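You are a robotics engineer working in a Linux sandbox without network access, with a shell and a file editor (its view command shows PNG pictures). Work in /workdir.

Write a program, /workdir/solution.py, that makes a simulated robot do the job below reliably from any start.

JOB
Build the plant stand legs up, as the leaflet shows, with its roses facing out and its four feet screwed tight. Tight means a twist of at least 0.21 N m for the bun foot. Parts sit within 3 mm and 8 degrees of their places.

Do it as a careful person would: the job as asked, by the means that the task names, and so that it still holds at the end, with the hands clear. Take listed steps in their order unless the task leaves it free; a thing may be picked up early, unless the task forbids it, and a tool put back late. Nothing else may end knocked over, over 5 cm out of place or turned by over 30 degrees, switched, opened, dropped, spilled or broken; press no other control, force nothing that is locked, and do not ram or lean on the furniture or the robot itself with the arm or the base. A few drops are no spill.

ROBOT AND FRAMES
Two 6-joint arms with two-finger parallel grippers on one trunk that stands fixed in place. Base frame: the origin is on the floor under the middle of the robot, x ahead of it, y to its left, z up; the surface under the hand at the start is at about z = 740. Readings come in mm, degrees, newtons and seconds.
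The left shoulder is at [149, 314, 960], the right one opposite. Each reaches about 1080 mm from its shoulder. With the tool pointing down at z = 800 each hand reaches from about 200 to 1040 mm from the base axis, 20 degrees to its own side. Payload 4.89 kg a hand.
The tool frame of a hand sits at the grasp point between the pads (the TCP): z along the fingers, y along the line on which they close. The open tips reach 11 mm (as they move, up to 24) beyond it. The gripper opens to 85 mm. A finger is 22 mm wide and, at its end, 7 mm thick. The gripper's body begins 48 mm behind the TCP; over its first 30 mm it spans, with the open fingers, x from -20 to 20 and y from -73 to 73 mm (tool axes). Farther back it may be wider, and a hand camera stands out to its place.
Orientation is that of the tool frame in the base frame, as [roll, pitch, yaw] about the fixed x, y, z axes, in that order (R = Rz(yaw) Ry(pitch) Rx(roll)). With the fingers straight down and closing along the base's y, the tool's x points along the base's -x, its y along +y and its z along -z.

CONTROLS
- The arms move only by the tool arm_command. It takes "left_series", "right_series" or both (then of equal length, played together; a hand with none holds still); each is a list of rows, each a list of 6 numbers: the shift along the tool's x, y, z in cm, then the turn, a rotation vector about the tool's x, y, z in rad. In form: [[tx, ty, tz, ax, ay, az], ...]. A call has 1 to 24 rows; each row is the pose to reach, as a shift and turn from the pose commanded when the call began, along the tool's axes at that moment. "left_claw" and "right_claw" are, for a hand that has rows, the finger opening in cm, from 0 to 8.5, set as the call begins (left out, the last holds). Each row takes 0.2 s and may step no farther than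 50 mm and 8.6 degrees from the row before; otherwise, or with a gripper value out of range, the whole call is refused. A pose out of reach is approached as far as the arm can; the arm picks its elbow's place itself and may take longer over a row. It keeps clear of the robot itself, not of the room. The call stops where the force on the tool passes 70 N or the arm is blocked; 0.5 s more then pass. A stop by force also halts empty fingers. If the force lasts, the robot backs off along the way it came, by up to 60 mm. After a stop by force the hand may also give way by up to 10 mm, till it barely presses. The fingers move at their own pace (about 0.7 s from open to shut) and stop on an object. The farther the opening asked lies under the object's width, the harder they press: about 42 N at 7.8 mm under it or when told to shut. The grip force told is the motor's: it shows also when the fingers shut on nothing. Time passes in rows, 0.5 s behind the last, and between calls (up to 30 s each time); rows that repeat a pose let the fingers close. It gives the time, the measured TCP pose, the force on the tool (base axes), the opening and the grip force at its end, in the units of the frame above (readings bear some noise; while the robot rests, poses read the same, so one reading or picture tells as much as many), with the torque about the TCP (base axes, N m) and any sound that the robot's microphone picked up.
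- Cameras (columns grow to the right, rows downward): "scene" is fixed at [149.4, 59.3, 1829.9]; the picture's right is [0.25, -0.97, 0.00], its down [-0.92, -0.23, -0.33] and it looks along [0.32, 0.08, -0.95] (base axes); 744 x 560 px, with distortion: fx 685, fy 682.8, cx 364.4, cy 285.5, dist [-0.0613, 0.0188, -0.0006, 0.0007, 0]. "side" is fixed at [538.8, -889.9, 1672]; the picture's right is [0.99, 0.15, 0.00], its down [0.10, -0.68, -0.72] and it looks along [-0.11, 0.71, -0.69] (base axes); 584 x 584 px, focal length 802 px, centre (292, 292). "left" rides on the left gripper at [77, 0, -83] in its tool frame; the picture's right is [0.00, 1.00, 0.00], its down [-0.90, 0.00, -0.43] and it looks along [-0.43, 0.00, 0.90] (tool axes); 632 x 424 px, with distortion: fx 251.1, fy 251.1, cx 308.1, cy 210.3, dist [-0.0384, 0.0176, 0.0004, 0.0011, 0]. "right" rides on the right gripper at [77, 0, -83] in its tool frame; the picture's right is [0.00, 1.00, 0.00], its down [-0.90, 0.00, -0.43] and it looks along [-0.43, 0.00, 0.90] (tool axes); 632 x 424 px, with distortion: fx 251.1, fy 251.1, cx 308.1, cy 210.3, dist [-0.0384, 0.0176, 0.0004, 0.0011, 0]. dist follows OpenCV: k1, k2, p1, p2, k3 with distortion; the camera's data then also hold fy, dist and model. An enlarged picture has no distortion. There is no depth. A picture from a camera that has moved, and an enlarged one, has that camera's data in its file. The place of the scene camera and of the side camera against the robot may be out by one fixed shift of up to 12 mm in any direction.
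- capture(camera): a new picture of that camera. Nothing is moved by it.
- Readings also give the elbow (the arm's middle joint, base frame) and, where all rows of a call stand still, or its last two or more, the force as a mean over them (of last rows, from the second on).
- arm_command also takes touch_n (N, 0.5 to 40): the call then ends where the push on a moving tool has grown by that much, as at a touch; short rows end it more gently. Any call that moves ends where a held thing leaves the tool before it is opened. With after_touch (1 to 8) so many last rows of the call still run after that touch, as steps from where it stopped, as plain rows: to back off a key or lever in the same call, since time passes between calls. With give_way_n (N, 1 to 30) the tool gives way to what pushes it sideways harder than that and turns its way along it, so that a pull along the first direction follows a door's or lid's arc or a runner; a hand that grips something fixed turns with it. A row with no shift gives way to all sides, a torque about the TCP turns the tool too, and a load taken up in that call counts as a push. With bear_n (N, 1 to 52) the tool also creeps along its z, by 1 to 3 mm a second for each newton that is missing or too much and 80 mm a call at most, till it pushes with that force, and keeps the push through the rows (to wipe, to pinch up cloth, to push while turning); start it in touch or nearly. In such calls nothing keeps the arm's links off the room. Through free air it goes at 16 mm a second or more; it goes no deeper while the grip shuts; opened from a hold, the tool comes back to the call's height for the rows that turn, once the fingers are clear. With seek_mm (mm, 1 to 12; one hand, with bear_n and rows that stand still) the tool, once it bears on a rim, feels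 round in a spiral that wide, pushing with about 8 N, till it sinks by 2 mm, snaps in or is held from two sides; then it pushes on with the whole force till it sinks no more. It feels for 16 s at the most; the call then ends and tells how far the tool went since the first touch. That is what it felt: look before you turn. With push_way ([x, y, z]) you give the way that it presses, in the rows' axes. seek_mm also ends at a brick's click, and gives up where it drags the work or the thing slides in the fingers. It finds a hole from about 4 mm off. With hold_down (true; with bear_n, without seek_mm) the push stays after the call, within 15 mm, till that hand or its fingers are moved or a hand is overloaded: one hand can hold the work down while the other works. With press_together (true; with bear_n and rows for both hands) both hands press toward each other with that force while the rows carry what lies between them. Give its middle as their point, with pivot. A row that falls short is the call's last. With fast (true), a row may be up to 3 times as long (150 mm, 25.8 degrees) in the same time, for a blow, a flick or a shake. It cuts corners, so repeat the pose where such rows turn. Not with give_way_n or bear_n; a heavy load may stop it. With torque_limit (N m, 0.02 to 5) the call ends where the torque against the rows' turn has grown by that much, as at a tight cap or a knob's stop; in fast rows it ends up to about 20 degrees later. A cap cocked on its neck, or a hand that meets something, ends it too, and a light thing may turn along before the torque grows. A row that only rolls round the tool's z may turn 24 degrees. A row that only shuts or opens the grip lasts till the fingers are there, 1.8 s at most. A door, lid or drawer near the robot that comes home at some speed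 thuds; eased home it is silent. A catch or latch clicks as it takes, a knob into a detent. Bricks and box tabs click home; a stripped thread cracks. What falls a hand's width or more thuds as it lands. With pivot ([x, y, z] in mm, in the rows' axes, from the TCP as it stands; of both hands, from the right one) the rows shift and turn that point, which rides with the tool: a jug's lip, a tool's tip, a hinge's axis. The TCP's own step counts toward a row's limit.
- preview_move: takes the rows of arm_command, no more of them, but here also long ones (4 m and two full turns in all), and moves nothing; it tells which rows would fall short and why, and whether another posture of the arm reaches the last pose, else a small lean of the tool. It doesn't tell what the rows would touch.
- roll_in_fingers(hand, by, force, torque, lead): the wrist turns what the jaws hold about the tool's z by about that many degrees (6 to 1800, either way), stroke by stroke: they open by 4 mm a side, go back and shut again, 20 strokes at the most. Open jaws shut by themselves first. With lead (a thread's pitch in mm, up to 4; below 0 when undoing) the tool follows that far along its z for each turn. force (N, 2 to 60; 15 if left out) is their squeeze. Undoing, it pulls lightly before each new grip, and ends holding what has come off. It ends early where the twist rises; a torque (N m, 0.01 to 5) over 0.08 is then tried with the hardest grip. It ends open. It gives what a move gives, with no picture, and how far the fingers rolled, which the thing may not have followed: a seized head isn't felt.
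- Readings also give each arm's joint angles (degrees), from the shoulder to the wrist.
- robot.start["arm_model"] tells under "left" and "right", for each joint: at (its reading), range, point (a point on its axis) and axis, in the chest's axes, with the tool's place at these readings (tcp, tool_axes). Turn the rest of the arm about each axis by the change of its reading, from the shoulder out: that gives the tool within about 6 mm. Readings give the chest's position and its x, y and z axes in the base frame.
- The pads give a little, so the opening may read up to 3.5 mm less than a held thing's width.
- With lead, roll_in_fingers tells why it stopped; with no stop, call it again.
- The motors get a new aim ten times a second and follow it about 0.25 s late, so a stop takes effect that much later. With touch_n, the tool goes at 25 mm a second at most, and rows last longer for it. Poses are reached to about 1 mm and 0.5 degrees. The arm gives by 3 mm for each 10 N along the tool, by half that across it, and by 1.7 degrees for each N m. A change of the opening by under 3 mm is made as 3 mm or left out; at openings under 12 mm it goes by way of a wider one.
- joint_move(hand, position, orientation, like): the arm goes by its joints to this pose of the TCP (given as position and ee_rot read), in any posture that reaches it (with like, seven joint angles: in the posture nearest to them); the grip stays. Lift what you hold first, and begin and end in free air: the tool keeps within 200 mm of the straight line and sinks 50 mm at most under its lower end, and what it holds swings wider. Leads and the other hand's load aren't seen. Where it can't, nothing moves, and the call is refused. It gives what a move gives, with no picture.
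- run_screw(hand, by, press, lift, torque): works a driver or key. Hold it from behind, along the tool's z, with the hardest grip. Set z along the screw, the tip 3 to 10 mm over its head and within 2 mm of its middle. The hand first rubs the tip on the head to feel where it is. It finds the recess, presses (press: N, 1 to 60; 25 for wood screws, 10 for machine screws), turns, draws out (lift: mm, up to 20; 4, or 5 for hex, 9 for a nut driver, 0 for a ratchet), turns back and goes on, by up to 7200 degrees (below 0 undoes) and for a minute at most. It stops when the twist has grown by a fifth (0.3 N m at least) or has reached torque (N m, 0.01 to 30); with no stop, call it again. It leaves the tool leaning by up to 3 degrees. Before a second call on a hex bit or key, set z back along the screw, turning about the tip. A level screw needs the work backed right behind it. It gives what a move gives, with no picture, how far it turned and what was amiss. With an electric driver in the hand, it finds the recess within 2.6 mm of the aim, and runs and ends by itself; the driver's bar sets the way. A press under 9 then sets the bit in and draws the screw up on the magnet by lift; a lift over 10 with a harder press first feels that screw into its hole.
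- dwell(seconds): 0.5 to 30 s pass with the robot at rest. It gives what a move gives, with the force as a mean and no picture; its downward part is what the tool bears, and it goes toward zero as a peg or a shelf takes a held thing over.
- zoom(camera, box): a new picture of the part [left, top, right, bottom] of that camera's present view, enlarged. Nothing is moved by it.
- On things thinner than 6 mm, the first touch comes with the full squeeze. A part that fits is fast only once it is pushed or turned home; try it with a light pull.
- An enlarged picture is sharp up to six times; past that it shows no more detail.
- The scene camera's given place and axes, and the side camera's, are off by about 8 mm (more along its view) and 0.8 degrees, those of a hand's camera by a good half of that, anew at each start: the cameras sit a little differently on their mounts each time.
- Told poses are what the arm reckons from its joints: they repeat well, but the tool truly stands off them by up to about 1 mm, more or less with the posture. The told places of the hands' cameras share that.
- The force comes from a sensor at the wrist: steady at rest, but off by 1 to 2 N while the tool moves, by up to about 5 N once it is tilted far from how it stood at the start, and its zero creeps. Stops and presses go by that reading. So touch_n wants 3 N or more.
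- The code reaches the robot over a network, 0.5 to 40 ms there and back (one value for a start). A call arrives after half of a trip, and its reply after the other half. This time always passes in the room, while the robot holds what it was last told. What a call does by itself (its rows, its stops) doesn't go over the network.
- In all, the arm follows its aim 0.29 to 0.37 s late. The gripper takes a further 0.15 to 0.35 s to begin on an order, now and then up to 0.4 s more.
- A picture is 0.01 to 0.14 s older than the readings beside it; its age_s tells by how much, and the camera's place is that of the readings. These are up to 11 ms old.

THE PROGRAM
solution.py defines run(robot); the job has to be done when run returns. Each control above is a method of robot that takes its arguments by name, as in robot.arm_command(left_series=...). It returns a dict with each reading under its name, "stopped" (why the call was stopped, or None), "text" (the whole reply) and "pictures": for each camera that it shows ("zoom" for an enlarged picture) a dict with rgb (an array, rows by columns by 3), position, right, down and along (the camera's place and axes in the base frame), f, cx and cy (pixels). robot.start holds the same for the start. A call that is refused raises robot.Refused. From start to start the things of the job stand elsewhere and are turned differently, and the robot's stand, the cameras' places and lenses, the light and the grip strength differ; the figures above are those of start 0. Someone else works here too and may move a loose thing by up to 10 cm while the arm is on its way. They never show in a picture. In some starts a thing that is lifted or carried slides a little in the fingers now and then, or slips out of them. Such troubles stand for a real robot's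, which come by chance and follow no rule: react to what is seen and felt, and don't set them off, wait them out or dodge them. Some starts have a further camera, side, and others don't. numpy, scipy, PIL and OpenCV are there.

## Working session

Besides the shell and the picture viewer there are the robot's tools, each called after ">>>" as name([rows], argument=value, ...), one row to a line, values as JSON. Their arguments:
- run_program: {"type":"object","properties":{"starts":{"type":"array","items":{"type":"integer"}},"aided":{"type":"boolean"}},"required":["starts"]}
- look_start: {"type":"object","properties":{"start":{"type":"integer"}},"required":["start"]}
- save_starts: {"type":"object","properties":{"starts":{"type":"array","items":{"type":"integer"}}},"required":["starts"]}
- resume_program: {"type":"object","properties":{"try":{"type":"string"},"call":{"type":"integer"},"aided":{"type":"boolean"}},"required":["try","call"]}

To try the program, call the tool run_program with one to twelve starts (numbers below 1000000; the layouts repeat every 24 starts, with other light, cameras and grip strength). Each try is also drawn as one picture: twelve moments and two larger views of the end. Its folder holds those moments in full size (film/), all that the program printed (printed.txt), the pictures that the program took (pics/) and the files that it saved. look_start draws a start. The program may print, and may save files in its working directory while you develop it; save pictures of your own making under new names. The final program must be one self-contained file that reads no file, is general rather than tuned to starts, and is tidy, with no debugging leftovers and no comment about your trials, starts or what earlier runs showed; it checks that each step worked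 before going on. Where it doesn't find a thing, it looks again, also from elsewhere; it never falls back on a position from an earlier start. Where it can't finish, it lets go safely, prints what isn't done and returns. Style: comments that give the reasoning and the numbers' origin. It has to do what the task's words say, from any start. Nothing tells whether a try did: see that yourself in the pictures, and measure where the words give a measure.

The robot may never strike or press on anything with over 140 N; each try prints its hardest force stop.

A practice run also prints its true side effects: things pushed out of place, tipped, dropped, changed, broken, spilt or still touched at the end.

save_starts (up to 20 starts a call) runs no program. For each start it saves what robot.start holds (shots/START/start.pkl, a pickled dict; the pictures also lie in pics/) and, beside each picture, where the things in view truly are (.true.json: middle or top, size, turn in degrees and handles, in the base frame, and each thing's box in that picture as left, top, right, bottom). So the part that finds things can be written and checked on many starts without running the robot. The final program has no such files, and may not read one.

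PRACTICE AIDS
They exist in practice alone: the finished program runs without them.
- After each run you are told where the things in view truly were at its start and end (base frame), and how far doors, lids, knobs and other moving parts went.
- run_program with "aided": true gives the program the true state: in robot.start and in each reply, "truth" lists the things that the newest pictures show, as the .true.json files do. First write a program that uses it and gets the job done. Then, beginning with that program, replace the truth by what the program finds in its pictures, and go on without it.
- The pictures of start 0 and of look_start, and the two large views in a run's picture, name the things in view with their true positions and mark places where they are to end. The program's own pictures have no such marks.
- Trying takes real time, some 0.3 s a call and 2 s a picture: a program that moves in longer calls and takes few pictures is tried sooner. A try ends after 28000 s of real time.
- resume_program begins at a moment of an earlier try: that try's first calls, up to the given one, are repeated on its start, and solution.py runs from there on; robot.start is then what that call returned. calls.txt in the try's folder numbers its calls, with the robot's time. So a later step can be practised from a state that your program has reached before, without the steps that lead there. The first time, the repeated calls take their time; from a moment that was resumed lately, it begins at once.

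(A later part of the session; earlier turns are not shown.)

```bash
cd /workdir; cat src/50_rig.py src/85_work.py
```

```text
# ---------------------------------------------------------------- commanding the robot

class Trouble(Exception):
    """A step did not go as planned."""


class Rig:
    """The robot's controls, with the last readings and each hand's commanded pose."""

    def __init__(self, robot):
        self.robot, self.reading = robot, dict(robot.start)
        self.arms = {hand: Arm(hand, robot.start) for hand in HANDS}
        self.aim = {hand: self.pose(hand) for hand in HANDS}
        self.mounts = {camera: np.eye(4) for camera in HANDS + ("scene",)}
        self.lenses = {camera: View(camera, robot.start["pictures"][camera], self.mounts) for camera in self.mounts}
        # Where each hand's camera is told to sit in the tool frame.
        self.seats = {hand: inverse(self.aim[hand]) @ self.lenses[hand].told for hand in HANDS}

    def pose(self, hand):
        T = shift(*self.reading[hand + "_position"])
        T[:3, :3] = Rotation.from_euler("xyz", self.reading[hand + "_ee_rot"], degrees=True).as_matrix()
        return T

    def joints(self, hand):
        # The third of the seven angles belongs to a joint that this arm doesn't have.
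        return np.delete(self.reading[hand + "_joint angles"], 2)

    def opening(self, hand):
        return self.reading[hand + "_opening"]

    def force(self, hand):
        return np.array(self.reading[hand + "_ft_force"])

    def balls(self, hand):
        return self.arms[hand].place(self.joints(hand))[1][0]

    def call(self, control, **arguments):
        reply = getattr(self.robot, control)(**arguments)
        self.reading.update(reply)
        return reply

    def play(self, hand, poses, opening=None, **options):
        """Pass through tool poses; gives the reason for a stop, or None."""
        # A call takes 24 rows; 21 rows of 8 degrees keep its rotation vectors under half a turn.
        for first in range(0, len(poses), 21):
            rows = poses[first:first + 21]
            arguments = {hand + "_series": [(to_twist(inverse(self.aim[hand]) @ T) / [10, 10, 10, 1, 1, 1]).tolist() for T in rows]}
            if opening is not None:
                arguments[hand + "_claw"] = float(opening) / 10
            stopped = self.call("arm_command", **arguments, **options)["stopped"]
            # The arm follows its aim to about 1 mm; after a stop or a larger miss, go on from where it is.
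            miss, twist = apart(rows[-1], self.pose(hand))
            self.aim[hand] = self.pose(hand) if stopped or miss > 2.5 or twist > 1.5 else rows[-1]
            if stopped:
                return stopped
            if miss > 8 or twist > 5:
                return "fell short"
        return None

    def glide(self, hand, goal, stride=25.0, **options):
        """Move the tool in a straight line; gives the reason for a stop, or None."""
        start = self.aim[hand]
        distance, angle = apart(start, goal)
        n = int(max(distance / stride, angle / 7.5)) + 1
        return self.play(hand, [blend(start, goal, (k + 1) / n) for k in range(n)], **options)

    def grip(self, hand, opening):
        """Open or shut the fingers and wait for them; gives the opening reached."""
        self.play(hand, [self.aim[hand]], opening)
        for _ in range(4):
            before = self.opening(hand)
            self.play(hand, [self.aim[hand]])
            if abs(self.opening(hand) - before) < 0.5:
                break
        return self.opening(hand)

    def follow(self, hand, way, goal, opening=None):
        """Go through a list of joint angles and end at the pose that the last of them stands for."""
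        Q = np.vstack([np.linspace(a, b, int(np.abs(b - a).max() * 2) + 2) for a, b in zip(way, way[1:])])
        poses = self.arms[hand].place(Q)[0]
        # Rows of at most 38 mm and 7.5 degrees, and a short first and last one for a soft start and stop.
        steps = np.array([apart(A, B) for A, B in zip(poses, poses[1:])])
        progress = np.r_[0, np.cumsum(np.maximum((steps / [34, 6.5]).max(1), np.abs(np.diff(Q, axis=0)).max(1) / 8))]
        n = int(progress[-1]) + 1
        marks = (np.arange(n) + 0.5) / n * progress[-1]
        rows = [poses[k] for k in np.searchsorted(progress, marks)]
        stopped = self.play(hand, rows + [goal], opening)
        if stopped:
            raise Trouble(f"the {hand} arm stopped on its way: {stopped}")

    def lens(self, camera, tool=None):
        """The camera's whole view, without a new picture; a hand's camera as it is with the tool there."""
        view = self.lenses[camera]
        if camera in HANDS:
            view.told = (self.pose(camera) if tool is None else tool) @ self.seats[camera]
        return view

    def look(self, camera, points=None):
        """A new picture: the whole view, or enlarged so that it just holds these points."""
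        if points is None:
            picture = self.robot.capture(camera=camera)["pictures"][camera]
        else:
            lens = self.lens(camera)
            size = np.array(lens.rgb.shape[1::-1], float)
            uv = np.clip(lens.project(points), 0, size)
            # Pictures gain no detail beyond six times.
            half = size / 2 * np.clip((np.ptp(uv, axis=0) / size).max(), 1 / 6, 1)
            middle = np.clip((uv.min(0) + uv.max(0)) / 2, half, size - half)
            picture = self._zoom(camera, middle - half, middle + half)
        return self._view(camera, picture)

    def _view(self, camera, picture):
        """A picture's view, with the parts of the robot that are in the way marked."""
        view = View(camera, picture, self.mounts)
        if camera in HANDS:
            view.tool = view.told @ inverse(self.seats[camera])
            for b in finger_boxes(self.opening(camera)):
                view.cover(apply(view.tool, corners(b + [[-1.5], [1.5]])))
        else:
            for ball in np.vstack([self.balls(hand) for hand in HANDS]):
                view.cover(ball[:3] + ring_marks(0, 0, 0, ball[3] + 12, 1, 12)[:, :3] @ view.pose[:3, :3].T)
        return view

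    def _zoom(self, camera, low, high):
        return self.robot.zoom(camera=camera, box=np.r_[low, high].tolist())["pictures"]["zoom"]

    def mosaic(self, points, zoom=2.6):
        """One large scene picture, pieced together from enlarged ones that cover these points."""
        lens = self.lens("scene")
        size = np.array(lens.rgb.shape[1::-1], float)
        uv = lens.project(points[lens.shows(points, 0)])
        low, high = np.maximum(uv.min(0) - 10, 0), np.minimum(uv.max(0) + 10, size)
        tile = size / zoom
        counts = np.ceil((high - low) / (tile - 8)).astype(int)
        canvas = None
        for corner in itertools.product(*(np.linspace(a, b, n) for a, b, n in zip(low, high - tile, counts))):
            corner = np.clip(corner, 0, size - tile)
            if not np.any(np.all((uv > corner) & (uv < corner + tile), 1)):
                continue
            piece = self._zoom("scene", corner, corner + tile)
            if canvas is None:
                # Enlarged pictures share the camera's axes, so they differ only by scale and shift.
                centre = (lens.centre - low + 12) * zoom
                canvas = dict(piece, f=lens.focal[0] * zoom, cx=centre[0], cy=centre[1])
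                canvas["open"] = np.zeros(((high - low + 24) * zoom).astype(int)[::-1], np.uint8)
                canvas["rgb"] = np.zeros(canvas["open"].shape + (3,), np.uint8)
            scale = canvas["f"] / piece["f"]
            offset = centre - 0.5 - scale * (np.array([piece["cx"], piece["cy"]]) - 0.5)
            for layer, content in (("rgb", piece["rgb"]), ("open", np.ones(piece["rgb"].shape[:2], np.uint8))):
                cv2.warpAffine(np.ascontiguousarray(content), np.c_[scale * np.eye(2), offset], canvas["open"].shape[::-1],
                               canvas[layer], cv2.INTER_LINEAR, cv2.BORDER_TRANSPARENT)
        canvas["open"] = cv2.erode(canvas["open"], np.ones((9, 9), np.uint8))
        return self._view("scene", canvas)


# ---------------------------------------------------------------- handling the parts

class Builder(Crew):
    """Takes the parts from the bench to their seats."""

    def __init__(self, robot):
        super().__init__(robot)
        self.holds, self.origin = {}, {}

    def move(self, hand, goal, stride=25.0, **options):
        stopped = self.rig.glide(hand, goal, stride, **options)
        if stopped:
            raise Trouble(f"the {hand} hand stopped: {stopped}")

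    def line_up(self, hand, goal, within=0.25):
        """Bring the tool to a pose from above more exactly than one move does; gives the aim's offset."""
        offset = np.eye(4)
        for attempt in range(4):
            if attempt:
                # The joints stick by up to a millimetre, so a small correction needs a fresh run-up.
                self.move(hand, raised(goal, 7) @ offset)
            self.move(hand, goal @ offset, 12.0)
            miss = inverse(self.rig.pose(hand)) @ goal
            distance, angle = apart(LEVEL, miss)
            if distance + angle < within + 0.1:
                break
            offset = offset @ blend(LEVEL, miss, 0.8)
        return offset

    def pick(self, part, grip):
        """Look at a part from close by, grip it and lift it."""
        rig, hand, hold = self.rig, grip.hand, grip.hold
        self.travel(hand, raised(grip.tool, HOVER), hold.width + SPARE, HOVER)
        view = rig.look(hand)
        seen = examine(view, part.kind, part.pose, spreads([3, 3, 0.3], [0.2, 0.2, 3]), 6, self.site.screens(part))
        if seen.support < part.kind.least:
            self.site.things.remove(part)
            raise Trouble(f"the {part.kind.name} is no longer where it was")
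        before, part.pose = part.pose, seen.pose
        if norm(apply(before, part.shape.middle) - part.middle) > 5 or apart(before, part.pose)[1] > 8:
            return False
        tool = part.pose @ inverse(before) @ grip.tool
        self.move(hand, raised(tool, HOVER))
        self.move(hand, tool, 5.0, touch_n=7)
        # The fingers draw the part into their middle and square with their pads.
        miss = inverse(rig.pose(hand)) @ tool
        opening = rig.grip(hand, 0)
        if abs(opening + 1 - hold.width) > 5:
            rig.grip(hand, hold.width + SPARE)
            raise Trouble(f"the fingers shut to {opening:.0f} mm on the {part.kind.name}")
        self.held[hand] = part, shift(miss[0, 3], 0, miss[2, 3]) @ inverse(hold.tool)
        self.holds[hand], self.origin[hand] = hold, part.pose
        self.move(hand, raised(tool, 24), 8.0)
        self.move(hand, raised(tool, HOVER), 18.0)
        return True

    def tool_for(self, hand, pose):
        return pose @ inverse(self.held[hand][1])

    def sight_held(self, hand, view):
        """Measure how the part sits in the fingers; between the pads it can only slide and turn."""
        part, grip = self.held[hand]
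        for mm, degrees, reach in ((1.0, 1.5, 2.5), (6.0, 10.0, 12.0)):
            T, support = fit([view], part.shape, view.tool @ grip, spreads([mm, 1.0, mm], [0.4, degrees, 0.4]), reach,
                             frame=view.tool @ shift(z=12))
            if support > part.kind.least:
                self.held[hand] = part, inverse(view.tool) @ T
                part.pose = T
                return
        raise Trouble(f"the {part.kind.name} is not to be seen between the fingers")

    def sight_stand(self, hand, view):
        site = self.site
        T, support = fit([view], STAND, site.stand.pose, lying_freedom(2, 0.7), 4, site.screens(site.stand))
        if support < TOP.least:
            raise Trouble("the stand is no longer where it was")
        site.move_stand(T)

    def let_go(self, hand, width, rise):
        part, grip = self.held.pop(hand)
        part.pose = self.rig.pose(hand) @ grip
        self.rig.grip(hand, width + SPARE)

    def set_down(self, part, grip):
        """Put the held part on the bench."""
        hand = grip.hand
        self.travel(hand, self.tool_for(hand, raised(grip.pose, HOVER)), below=HOVER)
        self.sight_held(hand, self.rig.look(hand))
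        tool = self.tool_for(hand, grip.pose)
        self.move(hand, raised(tool, HOVER))
        self.move(hand, raised(tool, 4), 5.0, touch_n=7)
        self.rig.glide(hand, raised(tool, -2), 0.8, touch_n=3)
        self.let_go(hand, grip.hold.width, HOVER)
        part.pose = grip.pose
        self.move(hand, raised(self.rig.aim[hand], HOVER), 18.0)

    def put_on(self, part, grip, seat):
        """Thread the held part onto its rods, or into its slots, and let it down to its seat."""
        rig, site, hand, kind = self.rig, self.site, grip.hand, part.kind
        spin = inverse(site.stand.pose @ seat) @ grip.pose
        high = ROD_TIP + SIGHT - seat_height(kind, seat)
        mouth = BLOCK_HEIGHT if kind is APRONS else high - SIGHT
        self.travel(hand, self.tool_for(hand, raised(grip.pose, high)), below=high)
        for attempt in range(4):
            view = rig.look(hand)
            self.sight_held(hand, view)
            self.sight_stand(hand, view)
            tool = self.tool_for(hand, site.stand.pose @ seat @ spin)
            self.move(hand, raised(tool, high))
            offset = self.line_up(hand, raised(tool, mouth + 4))
            stopped = rig.glide(hand, raised(tool, mouth - 8) @ offset, 1.0, touch_n=4)
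            left = rig.pose(hand)[2, 3] - tool[2, 3]
            print("mouth", stopped, left - mouth, rig.force(hand))
            if not stopped or left < mouth - 4:
                break
            self.move(hand, raised(tool, high))
        else:
            raise Trouble(f"the {kind.name} doesn't go on")
        if left > grip.early + 6:
            stopped = rig.glide(hand, raised(tool, grip.early + 4) @ offset, 5.0, touch_n=10)
            print("down", stopped, rig.pose(hand)[2, 3] - tool[2, 3], rig.force(hand))
        stopped = rig.glide(hand, raised(tool, grip.early - 1.5) @ offset, 1.0, touch_n=6)
        print("seat", stopped, rig.pose(hand)[2, 3] - tool[2, 3], rig.force(hand))
        if kind is FEET:
            for _ in range(6):
                reply = rig.call("roll_in_fingers", hand=hand, by=1800, force=20, torque=0.3, lead=1.0)
                print(reply["text"][:600])
                rig.aim[hand] = rig.pose(hand)
                if reply["stopped"]:
                    break
        self.let_go(hand, grip.hold.width, high)
        part.seat = seat
        site.move_stand(site.stand.pose)
        self.move(hand, raised(rig.aim[hand], high - grip.early - 30), 18.0)

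    def recover(self):
        """Lift the hands clear, look over the bench anew, and put down what is still held."""
        rig, site = self.rig, self.site
        for hand in HANDS:
            if hand in self.held and rig.grip(hand, 0) < self.holds[hand].width - 7:
                site.things.remove(self.held.pop(hand)[0])
            if not self.parked[hand]:
                lowest = apply(rig.pose(hand), self._skin(hand, None))[:, 2].min()
                near = norm(rig.pose(hand)[:2, 3] - site.stand.pose[:2, 3]) < 170
                rise = site.bench[2, 3] + (ROD_TIP + 25 if near else HOVER) - lowest
                if rise > 0:
                    rig.glide(hand, raised(rig.pose(hand), rise), 12.0)
        self.survey(True)
        for hand, (part, _) in list(self.held.items()):
            tilts = [part.kind.resting(T) for T in (self.origin[hand],)]
            plan = Planner(rig, site).set_down(part, [Grip(hand, self.holds[hand], part.pose, 0.0)], tilts, lambda pose: 0.0)
            if not plan:
                raise Trouble(f"there is no room to put the {part.kind.name} down")
            self.set_down(part, plan[2])

    def advance(self, kind, seats):
        """Make one move toward filling one of these seats."""
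        site = self.site
        if not site.loose(kind):
            raise Trouble(f"a {kind.name} is not to be found")
        busy = next((hand for hand in HANDS if not self.parked[hand]), None)
        plan = Planner(self.rig, site).next_move(site.loose(kind), seats, busy)
        if not plan:
            raise Trouble(f"no hand can get at a {kind.name}")
        part, pick, put, seat = plan
        if self.pick(part, pick):
            if seat is None:
                self.set_down(part, put)
            else:
                self.put_on(part, put, seat)

    def next_step(self):
        """The first of the leaflet's steps that isn't finished: its kind of part and its free seats."""
        for kind, seats, count in STEPS:
            taken = [part.seat for part in self.site.built_in() if part.kind is kind]
            if sum(any(T is seat for seat in seats) for T in taken) < count:
                # The second rail goes across the first.
                return kind, [seat for seat in seats if not any(T[:3, 0] @ seat[:3, 0] > 0.9 for T in taken)]
        return None

    def build(self):
        self.calibrate()
        self.survey(False)
        troubles, upset = 0, False
        while step := self.next_step():
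            try:
                if upset:
                    self.recover()
                upset = False
                self.advance(*step)
            except Trouble as trouble:
                print(trouble)
                troubles, upset = troubles + 1, True
                if troubles > 3:
                    raise
        for hand in HANDS:
            self.park(hand)


def run(robot):
    try:
        Builder(robot).build()
    except Trouble as trouble:
        print("Not done:", trouble)
```

```bash
cd /workdir; cat src/60_bench.py src/65_survey.py
```

```text
# ---------------------------------------------------------------- the bench
# Its frame lies at the top's front left corner, x toward the back wall; the top stretches along -y.

TABLE_HEIGHT, BENCH_DEPTH = 740.0, 600.0
KIT_WIDTH = 1000.0      # the stretch of the bench, from its left end, on which parts are looked for
BACK_ROW = 375.0        # leaflets stand behind this line
BENCH = Shape(boxes=[box(0, BENCH_DEPTH, -1600, 0, -30, 0)], step=12, bevel=1.0)
WALLS = Shape(hidden=[box(BENCH_DEPTH, 900, -2500, 300, -800, 1500), box(-1500, 900, 0, 300, -800, 1500)])
# Until the things on the bench are known, all of it counts as filled to the rods' or a leaflet's height.
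UNKNOWN = Shape(hidden=[box(0, BENCH_DEPTH, -1600, 0, 0, ROD_TIP), box(BACK_ROW, BENCH_DEPTH, -1600, 0, 0, 265)])
BEYOND = Shape(hidden=[box(0, BENCH_DEPTH, -1600, -KIT_WIDTH, 0, 120), box(BACK_ROW, BENCH_DEPTH, -1600, -KIT_WIDTH, 0, 265)])


def grid(xs, ys, z=0.0):
    return np.stack(np.broadcast_arrays(xs[:, None], ys[None, :], z), -1)


def kit_area(bench, step=25.0, z=0.0):
    return apply(bench, grid(np.arange(0, BENCH_DEPTH + 1, step), np.arange(-KIT_WIDTH, 1, step), z).reshape(-1, 3))


def ramp(values, low, high):
    return np.clip((values - low) / (high - low), 0, 1)


def tones(rgb):
    """Shade, warmth and greenness as logarithms, in which a change of the light is a mere offset."""
    return np.log(rgb + 8) @ np.array([[1 / 3, 1, -0.5], [1 / 3, 0, 1], [1 / 3, -1, -0.5]], np.float32)


def behind(eye, points, balls):
    """Which points a set of balls hides from the eye; there may be several sets."""
    offset = (balls[..., :3] - eye).astype(np.float32)
    along = offset @ unit(points - eye).astype(np.float32).T
    return np.any(along ** 2 > np.sum(offset ** 2, -1, keepdims=True) - balls[..., 3:] ** 2, -2)


def find_bench(view):
    """Where the top's own colour ends along three sides, with brighter, warmer walls at the left and behind."""
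    rows, columns = view.rgb.shape[:2]
    middle = tones(view.rgb[rows // 4:-rows // 4, columns // 4:-columns // 4]).reshape(-1, 3)
    middle = middle[middle[:, 0] < np.median(middle[:, 0])]
    top = np.median(middle[middle[:, 1] < np.median(middle[:, 1])], 0)

    def search(frames, xs, ys, strictness):
        step = xs[1] - xs[0]
        depth, length, best = round(BENCH_DEPTH / step), int(900 / step), []
        for frame in frames:
            points = apply(frame, grid(xs, ys))
            tone, seen = tones(view.colours(points)) - top, view.clear(points)
            like_top = cv2.blur(np.float32(norm(tone * [1.2, 12, 12]) < 1), (3, 3)) * seen
            along_x, along_y = (np.roll(tone, -1, k) - np.roll(tone, 1, k) for k in (0, 1))
            end = np.clip(along_y @ [2.5, 4, 0] - 0.15, 0, 1) * np.roll(like_top, 2, 1)
            back = np.clip(along_x @ [2.5, 4, 0] - 0.15, 0, 1) * np.roll(like_top, 2, 0)
            front = np.clip(5 * np.abs(along_x[..., 0]) - 0.3, 0, 1) * np.roll(like_top, -2, 0)
            # The leaflet's edges are long bright steps too, but more of the top lies beyond them.
            beyond = strictness * cv2.blur(like_top, (5, 5))
            end, back = end - np.roll(beyond, -6, 1), back - np.roll(beyond, -6, 0)
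            end, back, front = np.cumsum(end * seen, 0), np.cumsum(back * seen, 1), np.cumsum(front * seen, 1)
            back, front = (sums[:, length:] - sums[:, :-length] for sums in (back, front))
            merit = (end[depth:] - end[:-depth])[:, length:] + back[depth:] + 0.7 * front[:-depth]
            i, j = np.unravel_index(merit.argmax(), merit.shape)
            best.append((merit[i, j], frame @ shift(xs[i], ys[j + length])))
        return max(best, key=lambda b: b[0])[1]

    rough = search([shift(z=TABLE_HEIGHT) @ turn("z", a) for a in range(-70, 71, 2)],
                   np.arange(-100, 1500, 10.0), np.arange(-900, 1300, 10.0), 1.5)
    return search([rough @ turn("z", a) for a in np.arange(-2, 2.1, 0.25)],
                  np.arange(-30, 630, 3.0), np.arange(-930, 30, 3.0), 0.0)


def rest_poses(arm, other, bench, eye):
    """Tool poses and joint angles for an idle arm, best first: out of the scene camera's and the other arm's way."""
    def reachable(which, points):
        poses = [hand_pose(p, heading(which.base * which.mirror - p)) for p in points]
        return [(T, q) for T in poses for q in [which.solve(T)] if q is not None]

    base = shift(*(arm.base * arm.mirror)[:2])
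    found = reachable(arm, [apply(base @ turn("z", bearing), [radius, 0, z]) for bearing, radius, z in
                            itertools.product(range(-120, 121, 15), (260, 330, 420, 520), (1000, 1070, 1150))])
    balls = arm.place([q for _, q in found])[1]
    hidden = behind(eye, np.vstack([kit_area(bench, 50), kit_area(bench, 100, 100)]), balls).mean(1)
    work = kit_area(bench, 130, 150)
    work = reachable(other, work[apply(inverse(bench), work)[:, 0] < BACK_ROW + 30])
    crowding = np.zeros(len(found))
    for _, q in work:
        crowding += ramp(-ball_gap(balls[:, 6::2], other.place(q)[1][0, 6::2]), -110, -40) / len(work)
    toward = norm(np.array([T[:2, 3] for T, _ in found]) - apply(bench, [200, -450, 0])[:2])
    return [found[k] for k in np.argsort(3000 * hidden + 600 * crowding + 0.1 * toward)]


# ---------------------------------------------------------------- finding things in a picture

class Kind:
    """A kind of thing: its shape and paint, how many there are, and the ways in which it can rest.

    A rest is (tilts, period): turns that give about the same outline, and after how many degrees
    about the vertical that outline repeats (0 for a round one). The first rest is the usual one.
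    `least` is the share of its lines that a picture has to show for the thing to count as found.
    """

    def __init__(self, name, shape, paint, count, rests, least=0.5):
        self.name, self.shape, self.paint, self.count, self.least = name, shape, paint, count, least
        self.skin = shape.skin(6)
        self.rests = [([self.resting(T) for T in tilts], period) for tilts, period in rests]

    def resting(self, tilt):
        """The pose, tilted so, that puts the middle over the origin and the lowest point at its height."""
        x, y, _ = apply(tilt, self.shape.middle * [0, 0, 1])
        return shift(-x, -y, -apply(tilt, self.shape.hull)[:, 2].min()) @ tilt


class Thing:
    def __init__(self, kind, pose, support=1.0):
        self.kind, self.shape, self.pose, self.support = kind, kind.shape, pose, support
        # Once the thing is built in, its pose in the stand's frame.
        self.seat = None

    @property
    def middle(self):
        return apply(self.pose, self.shape.middle)

    def solid(self, margin):
        return self.shape, self.pose, margin


def spun(tilts, *angles):
    return [turn("z", a) @ T for T in tilts for a in angles]


LEVEL, FLIPPED = np.eye(4), turn("x", 180)
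RAIL_FLIP = shift(z=RAIL_HEIGHT) @ FLIPPED
TOP = Kind("top", STAND, "top", 1, [([LEVEL], 90)])
PEGS = Kind("peg board", PEG_BOARD, "wood", 1, [([LEVEL], 90)], 0.3)
RACKS = Kind("rack", RACK, "wood", 1, [([LEVEL], 180)], 0.25)
SHEET = Kind("leaflet", LEAFLET, "white", 1, [([turn("z", -90) @ turn("x", LEAFLET_SLOPE)], 360)])
BLOCKS = Kind("corner block", BLOCK, "white", 4,
              [([LEVEL], 90), (spun([turn("x", 90), turn("x", -90)], 0, 180), 180)], 0.6)
APRONS = Kind("apron", APRON, "white", 4, [([LEVEL], 180), ([turn("x", -90), turn("x", 90)], 180)])
# A leg lies on its beads, its narrow end 3 degrees down.
LEGS = Kind("leg", LEG, "white", 4, [([LEVEL], 0), (spun([turn("y", 92.5)], 0, 180), 180), ([FLIPPED], 0)], 0.42)
RAILS = Kind("cross rail", RAIL, "green", 2, [([LEVEL], 180), (spun([turn("x", 90)], 0, 180), 180)])
FEET = Kind("bun foot", FOOT, "white", 4, [([LEVEL], 0), ([FLIPPED], 0), ([turn("y", 90)], 360)], 0.6)
PARTS = (BLOCKS, APRONS, LEGS, RAILS, FEET)


class TopView:
    """A picture laid out flat on the bench and sorted by paint: +1 is that paint, -1 is not, 0 is not known."""

    CELL, ORIGIN = 1.5, np.array([-30.0, -KIT_WIDTH])

    def __init__(self, view, bench):
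        self.view, self.bench = view, bench
        cells = grid(np.arange(-30, BENCH_DEPTH + 30, self.CELL), np.arange(-KIT_WIDTH, 30, self.CELL))
        points = apply(bench, cells)
        self.seen = view.clear(points) & (view.pixel(points) < 2.3) & (BENCH.distance(cells - [0, 0, 15]) < -3)
        tone = tones(view.colours(points))
        shade, warmth, green = np.moveaxis(tone - self._top_tone(tone), -1, 0)
        # Measured against the bench: white paint is about 0.15 warmer, the top's pine 0.37, the holders' wood 0.54.
        wood, painted = ramp(warmth, 0.32, 0.45), ramp(green, 0.07, 0.13)
        bright = ramp(shade + 1.5 * np.clip(warmth, 0, 0.2), 0.15, 0.45)
        # A white face in the shade is no brighter than the bench, but tinted otherwise.
        shaded = 0.55 * ramp(np.hypot(warmth, 2 * green), 0.04, 0.09)
        paints = {"white": np.maximum(bright * (1 - painted), shaded) * (1 - wood), "green": painted * (1 - wood),
                  "wood": wood, "top": bright * (1 - painted) * ramp(-warmth, -0.56, -0.48)}
        self.paints = {name: np.float32((2 * share - 1) * self.seen) for name, share in paints.items()}
        self.paints["wood"][paints["white"] > 0.5] = 0
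        # Shadows darken the bench but hardly tint it.
        self.strange = self.seen & ((shade > 0.3) | (shade < -0.9) | (np.hypot(warmth / 2, green) > 0.1))

    def _top_tone(self, tone):
        """The tone that the bare bench has round each cell, followed from its shaded parts into the lamp's light."""
        coarse, seen = tone[::4, ::4], self.seen[::4, ::4]
        if not seen.any():
            return tone
        local = usual = np.median(coarse[seen & (coarse[..., 0] <= np.percentile(coarse[seen][:, 0], 30))], 0)
        for darker, brighter in [(-1, 0.3)] + [(-0.35, 0.2)] * 6:
            off = coarse - local
            bare = seen & (norm(off[..., 1:]) < 0.07) & (off[..., 0] > darker) & (off[..., 0] < brighter)
            layers = np.float32(np.dstack([coarse, bare]) * bare[..., None])
            sums = cv2.GaussianBlur(layers, (0, 0), 4) + 0.03 * cv2.GaussianBlur(layers, (0, 0), 15)
            local = (sums[..., :3] + 1e-5 * usual) / (sums[..., 3:] + 1e-5)
        return cv2.resize(local, tone.shape[1::-1])

    def cell(self, points):
        """Row and column at which points show."""
        eye, points = apply(inverse(self.bench), self.view.eye), apply(inverse(self.bench), points)
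        flat = eye[:2] + (points[..., :2] - eye[:2]) * eye[2] / np.maximum(eye[2] - points[..., 2:], 20)
        return (flat - self.ORIGIN) / self.CELL

    def frame(self, cell):
        """A frame on the bench at a row and column."""
        return self.bench @ shift(*(self.ORIGIN + self.CELL * np.array(cell)))

    def draw(self, mask, shape, T, corner=(0, 0)):
        for piece in shape.pieces:
            outline = np.rint(16 * (self.cell(apply(T, piece)) - corner)[:, ::-1]).astype(np.int32)
            cv2.fillConvexPoly(mask, cv2.convexHull(outline), 1, shift=4)
        return mask

    def blank(self, thing):
        """What a known thing covers says nothing about others."""
        mask = self.draw(np.zeros(self.seen.shape, np.uint8), thing.shape, thing.pose)
        mask = cv2.dilate(mask, np.ones((3, 3), np.uint8)) > 0
        for name, paint in self.paints.items():
            # White parts stand on the wooden holders.
            if thing.kind.paint != "wood" or name == "wood":
                paint[mask] = 0
        self.strange &= cv2.dilate(np.uint8(mask), np.ones((7, 7), np.uint8)) == 0

    def patches(self, paint, least):
        """Bounds (rows, columns) of the patches of a paint that cover at least that area."""
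        mask = cv2.morphologyEx(np.uint8(self.paints[paint] > 0.2), cv2.MORPH_OPEN, np.ones((3, 3), np.uint8))
        # Aprons cut the rack into pieces.
        bridge = 33 if paint == "wood" else 3
        stats = cv2.connectedComponentsWithStats(cv2.dilate(mask, np.ones((bridge, bridge), np.uint8)))[2][1:]
        return [np.array([[y, x], [y + h, x + w]]) for x, y, w, h, area in stats if area * self.CELL ** 2 >= least]

    def match(self, kind, tilt, yaws, bounds):
        """The pose at which a thing's outline best covers its paint within bounds, and a merit up to 1."""
        middle, best = bounds.mean(0), (-1.0, None)
        for yaw in yaws:
            T = self.frame(middle) @ turn("z", yaw) @ tilt
            cells = self.cell(apply(T, kind.shape.hull))
            corner = np.floor(cells.min(0)) - 3
            inside = self.draw(np.zeros(np.int32(cells.max(0) - corner) + 5, np.uint8), kind.shape, T, corner)
            rim = cv2.dilate(inside, np.ones((5, 5), np.uint8)) - inside
            # The outline may slide till its middle is at the bounds' edge; a rim of other colours counts for it.
            size = np.array(inside.shape)
            low, high = bounds[0] - size // 2, bounds[1] + size // 2 + 1
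            window = cv2.getRectSubPix(self.paints[kind.paint], tuple((high - low)[::-1].tolist()),
                                       tuple(((low + high - 1) / 2)[::-1].tolist()))
            template = np.float32(0.7 * inside / inside.sum() - 0.3 * rim / rim.sum())
            _, merit, _, at = cv2.minMaxLoc(cv2.matchTemplate(window, template, cv2.TM_CCORR))
            if merit > best[0]:
                best = merit, self.frame(middle + low + at[::-1] - corner) @ turn("z", yaw)
        return best


def yaws_for(kind, period):
    """Yaws so close that the ends of the thing are never more than 3 mm off."""
    return np.linspace(0, period, int(np.radians(period) * kind.shape.radius / 6) + 1, endpoint=False)


def lying_freedom(mm, degrees):
    """A thing on a level surface can shift along it and turn about the vertical."""
    return spreads([mm, mm, 0.2], [0.1, 0.1, degrees])


def find_things(top, kinds, known, wanted, tumbled=False):
    """Explain the picture's patches, the likeliest first; adds to `known` and gives what it found.

    `wanted` maps each kind to how many are missing. With `tumbled`, rests other than the usual count too.
    """
    found, tried, proposals = [], [], {}
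    while True:
        offers = []
        for kind in (k for k in kinds if wanted[k] > sum(t.kind is k for t in found)):
            size = np.sort(np.ptp(kind.shape.bounds, axis=0))
            for bounds in top.patches(kind.paint, 0.3 * size[0] * size[1]):
                if norm(np.ptp(bounds, axis=0)) * top.CELL < 0.45 * size[1 + (size[2] > 100)]:
                    continue
                for n, (tilts, period) in enumerate(kind.rests if tumbled else kind.rests[:1 + (kind is LEGS)]):
                    key = (kind, n, bounds.tobytes())
                    if key not in proposals:
                        proposals[key] = top.match(kind, tilts[0], yaws_for(kind, period), bounds)
                    if proposals[key][0] > 0.25 and key not in tried:
                        offers.append((proposals[key][0], key, tilts, proposals[key][1]))
        if not offers:
            return found
        _, key, tilts, frame = max(offers, key=lambda offer: offer[0])
        # Several kinds may cover the same spot about equally well; their edges decide.
        rivals = [o for o in offers if norm(o[3][:2, 3] - frame[:2, 3]) < 40 and o[0] > proposals[key][0] - 0.15]
        tried += [o[1] for o in rivals]
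        thing = max((confirm(top.view, key[0], frame, tilts, known) for _, key, tilts, frame in rivals), key=lambda t: t.support)
        if thing.support > thing.kind.least and not any(overlap(thing, other) for other in known):
            found.append(thing)
            known.append(thing)
            top.blank(thing)
            tried = [k for k in tried if k not in [o[1] for o in rivals] or k[0] is thing.kind]


def overlap(a, b):
    return b.shape.distance(apply(inverse(b.pose) @ a.pose, a.shape.middle + 0.5 * (a.shape.hull - a.shape.middle))).min() < -3.5


def confirm(view, kind, frame, tilts, known):
    """The best edge fit of a thing whose outline shows at this frame on the bench."""
    for base in known:
        if base.kind in (TOP, PEGS, RACKS) and kind in PARTS:
            # What would cut into a board stands on it, and so is nearer to the camera than it seemed.
            board, skin = base.shape.boxes[0], apply(inverse(base.pose) @ frame @ tilts[0], kind.skin)
            if np.any(np.all((skin[:, :2] > board[0, :2] + 4) & (skin[:, :2] < board[1, :2] - 4), 1) & (skin[:, 2] < board[1, 2])):
                ray = view.eye - frame[:3, 3]
                frame = shift(*ray * board[1, 2] / ray[2]) @ frame
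                break
    others = screens(known, frame[:3, 3])
    return max((examine(view, kind, frame @ tilt, lying_freedom(4, 6), 5, others) for tilt in tilts), key=lambda t: t.support)


def examine(view, kind, T, freedom, reach, others):
    """Fit a loose thing to its edges, and again if it then proves to be turned the other way round."""
    T, support = fit([view], kind.shape, T, freedom, reach, others)
    turned = right_way_round(view, kind, T, others)
    if apart(T, turned)[1] > 1:
        T, support = fit([view], kind.shape, turned, freedom, 2.5, others)
    return Thing(kind, T, support)


def screens(things, point, *without):
    """The solids that may hide what stands at a point."""
    return [t.solid(0.5) for t in things if t not in without and norm(t.middle - point) < t.shape.radius + 300]


def right_way_round(view, kind, T, others):
    """A part's outline hardly tells where its slots, its rose or its notch are; look at those alone."""
    if kind is BLOCKS and T[2, 2] > 0.7:
        return max((T @ turn("z", a) for a in (0, 90, 180, 270)), key=lambda U: Edges(view, SLOT_RIMS, U, 1.2, others).support())
    if kind is APRONS:
        poses = [T, T @ turn("z", 180)]
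        return poses[np.argmax([rose_sign(view, U, others) for U in poses])]
    if kind is RAILS and abs(T[2, 2]) > 0.7:
        upright = T if T[2, 2] > 0 else T @ RAIL_FLIP
        notched = shows_notch(view, upright, others)
        return T if notched is None else upright if notched else upright @ RAIL_FLIP
    return T


def rose_sign(view, T, others):
    """Above 0 where the rose's place shows pink, below 0 where it is in plain sight and doesn't."""
    points = apply(T, np.array(list(itertools.product(range(-6, 7, 2), (-7, -8, -9), range(14, 26, 2)))))
    seen = view.clear(points) & in_sight(view.eye, points, [(APRON_BODY, T, 0.0), *others])
    if seen.sum() < 12:
        return 0.0
    # The rose is 0.25 less green than the white paint round it.
    paint = np.median(tones(view.colours(apply(T, grid(np.arange(-48, 49, 4.0), np.array([-3.0, 3.0]), APRON_HEIGHT))))[..., 2])
    pink = paint - np.percentile(tones(view.colours(points[None, seen]))[0, :, 2], 15)
    return (pink - 0.08) * seen.mean()


def shows_notch(view, T, others):
    """Whether a rail's upper face has steps across it near its middle; None where that is hidden."""
    x = np.arange(-45, 45.1, 0.5)
    points = apply(T, grid(x, np.arange(-4, 5.0), RAIL_HEIGHT))
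    middle = (np.abs(x) > 6) & (np.abs(x) < 15)
    seen = view.clear(points[:, 4]) & in_sight(view.eye, points[:, 4], others)
    if not seen[middle].all():
        return None
    shade = tones(view.colours(points))[..., 0].mean(1)
    steps = np.abs(np.roll(shade, 2) - np.roll(shade, -2))
    return steps[middle].max() > 0.04 + 2 * np.median(steps[seen])


def find_top(view, bench):
    """The stand's top; a camera that isn't calibrated yet shows it a little too high, low or tilted."""
    top = TopView(view, bench)
    area = np.int32((np.array([[80, -KIT_WIDTH + 100], [BACK_ROW - 40, -100]]) - top.ORIGIN) / top.CELL)
    T = top.match(TOP, LEVEL, yaws_for(TOP, 90), area)[1]
    for reach in (8, 3):
        T, support = fit([view], STAND, T, spreads([8, 8, 10], [0.8, 0.8, 4]), reach)
    ray = view.eye - T[:3, 3]
    return Thing(TOP, shift(*T[:3, 3] + ray * (bench[2, 3] - T[2, 3]) / ray[2]) @ turn("z", heading(T[:3, 0])), support)


def find_leaflet(top):
    """The sheet's lower edge: bench in front, white behind it, over the sheet's width."""
    strip = Kind("strip", Shape(hidden=[box(0, 12, -210, 210, 0, 0.1)]), "white", 1, [])
    bounds = np.int32((np.array([[BACK_ROW - 40, -800], [BACK_ROW + 90, -210]]) - top.ORIGIN) / top.CELL)
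    _, frame = top.match(strip, LEVEL, np.arange(-10, 11), bounds)
    T = frame @ turn("z", -90) @ turn("x", LEAFLET_SLOPE)
    # Wipe out the printed lines, which would pass for the sheet's edges.
    plain = copy.copy(top.view)
    plain.rgb = cv2.morphologyEx(plain.rgb, cv2.MORPH_CLOSE, np.ones((9, 9), np.uint8))
    for reach in (14, 5):
        T, support = fit([plain], LEAFLET, T, lying_freedom(10, 1.5), reach)
    return Thing(SHEET, T, support)


def find_clutter(top):
    """Boxes round whatever else stands on the bench."""
    mask = cv2.morphologyEx(np.uint8(top.strange), cv2.MORPH_OPEN, np.ones((7, 7), np.uint8))
    boxes = []
    for x, y, w, h, area in cv2.connectedComponentsWithStats(mask)[2][1:]:
        (u0, v0), (u1, v1) = top.ORIGIN + top.CELL * np.array([[y, x], [y + h, x + w]])
        # One view doesn't tell heights: large things in the back row count as leaflets, the rest as jars.
        if area * top.CELL ** 2 > 300:
            boxes.append(box(u0, u1, v0, v1, 0, 265 if u1 > BACK_ROW + 60 and area * top.CELL ** 2 > 4000 else 65))
    return [(Shape(hidden=[b]), top.bench, 3.0) for b in boxes]
```

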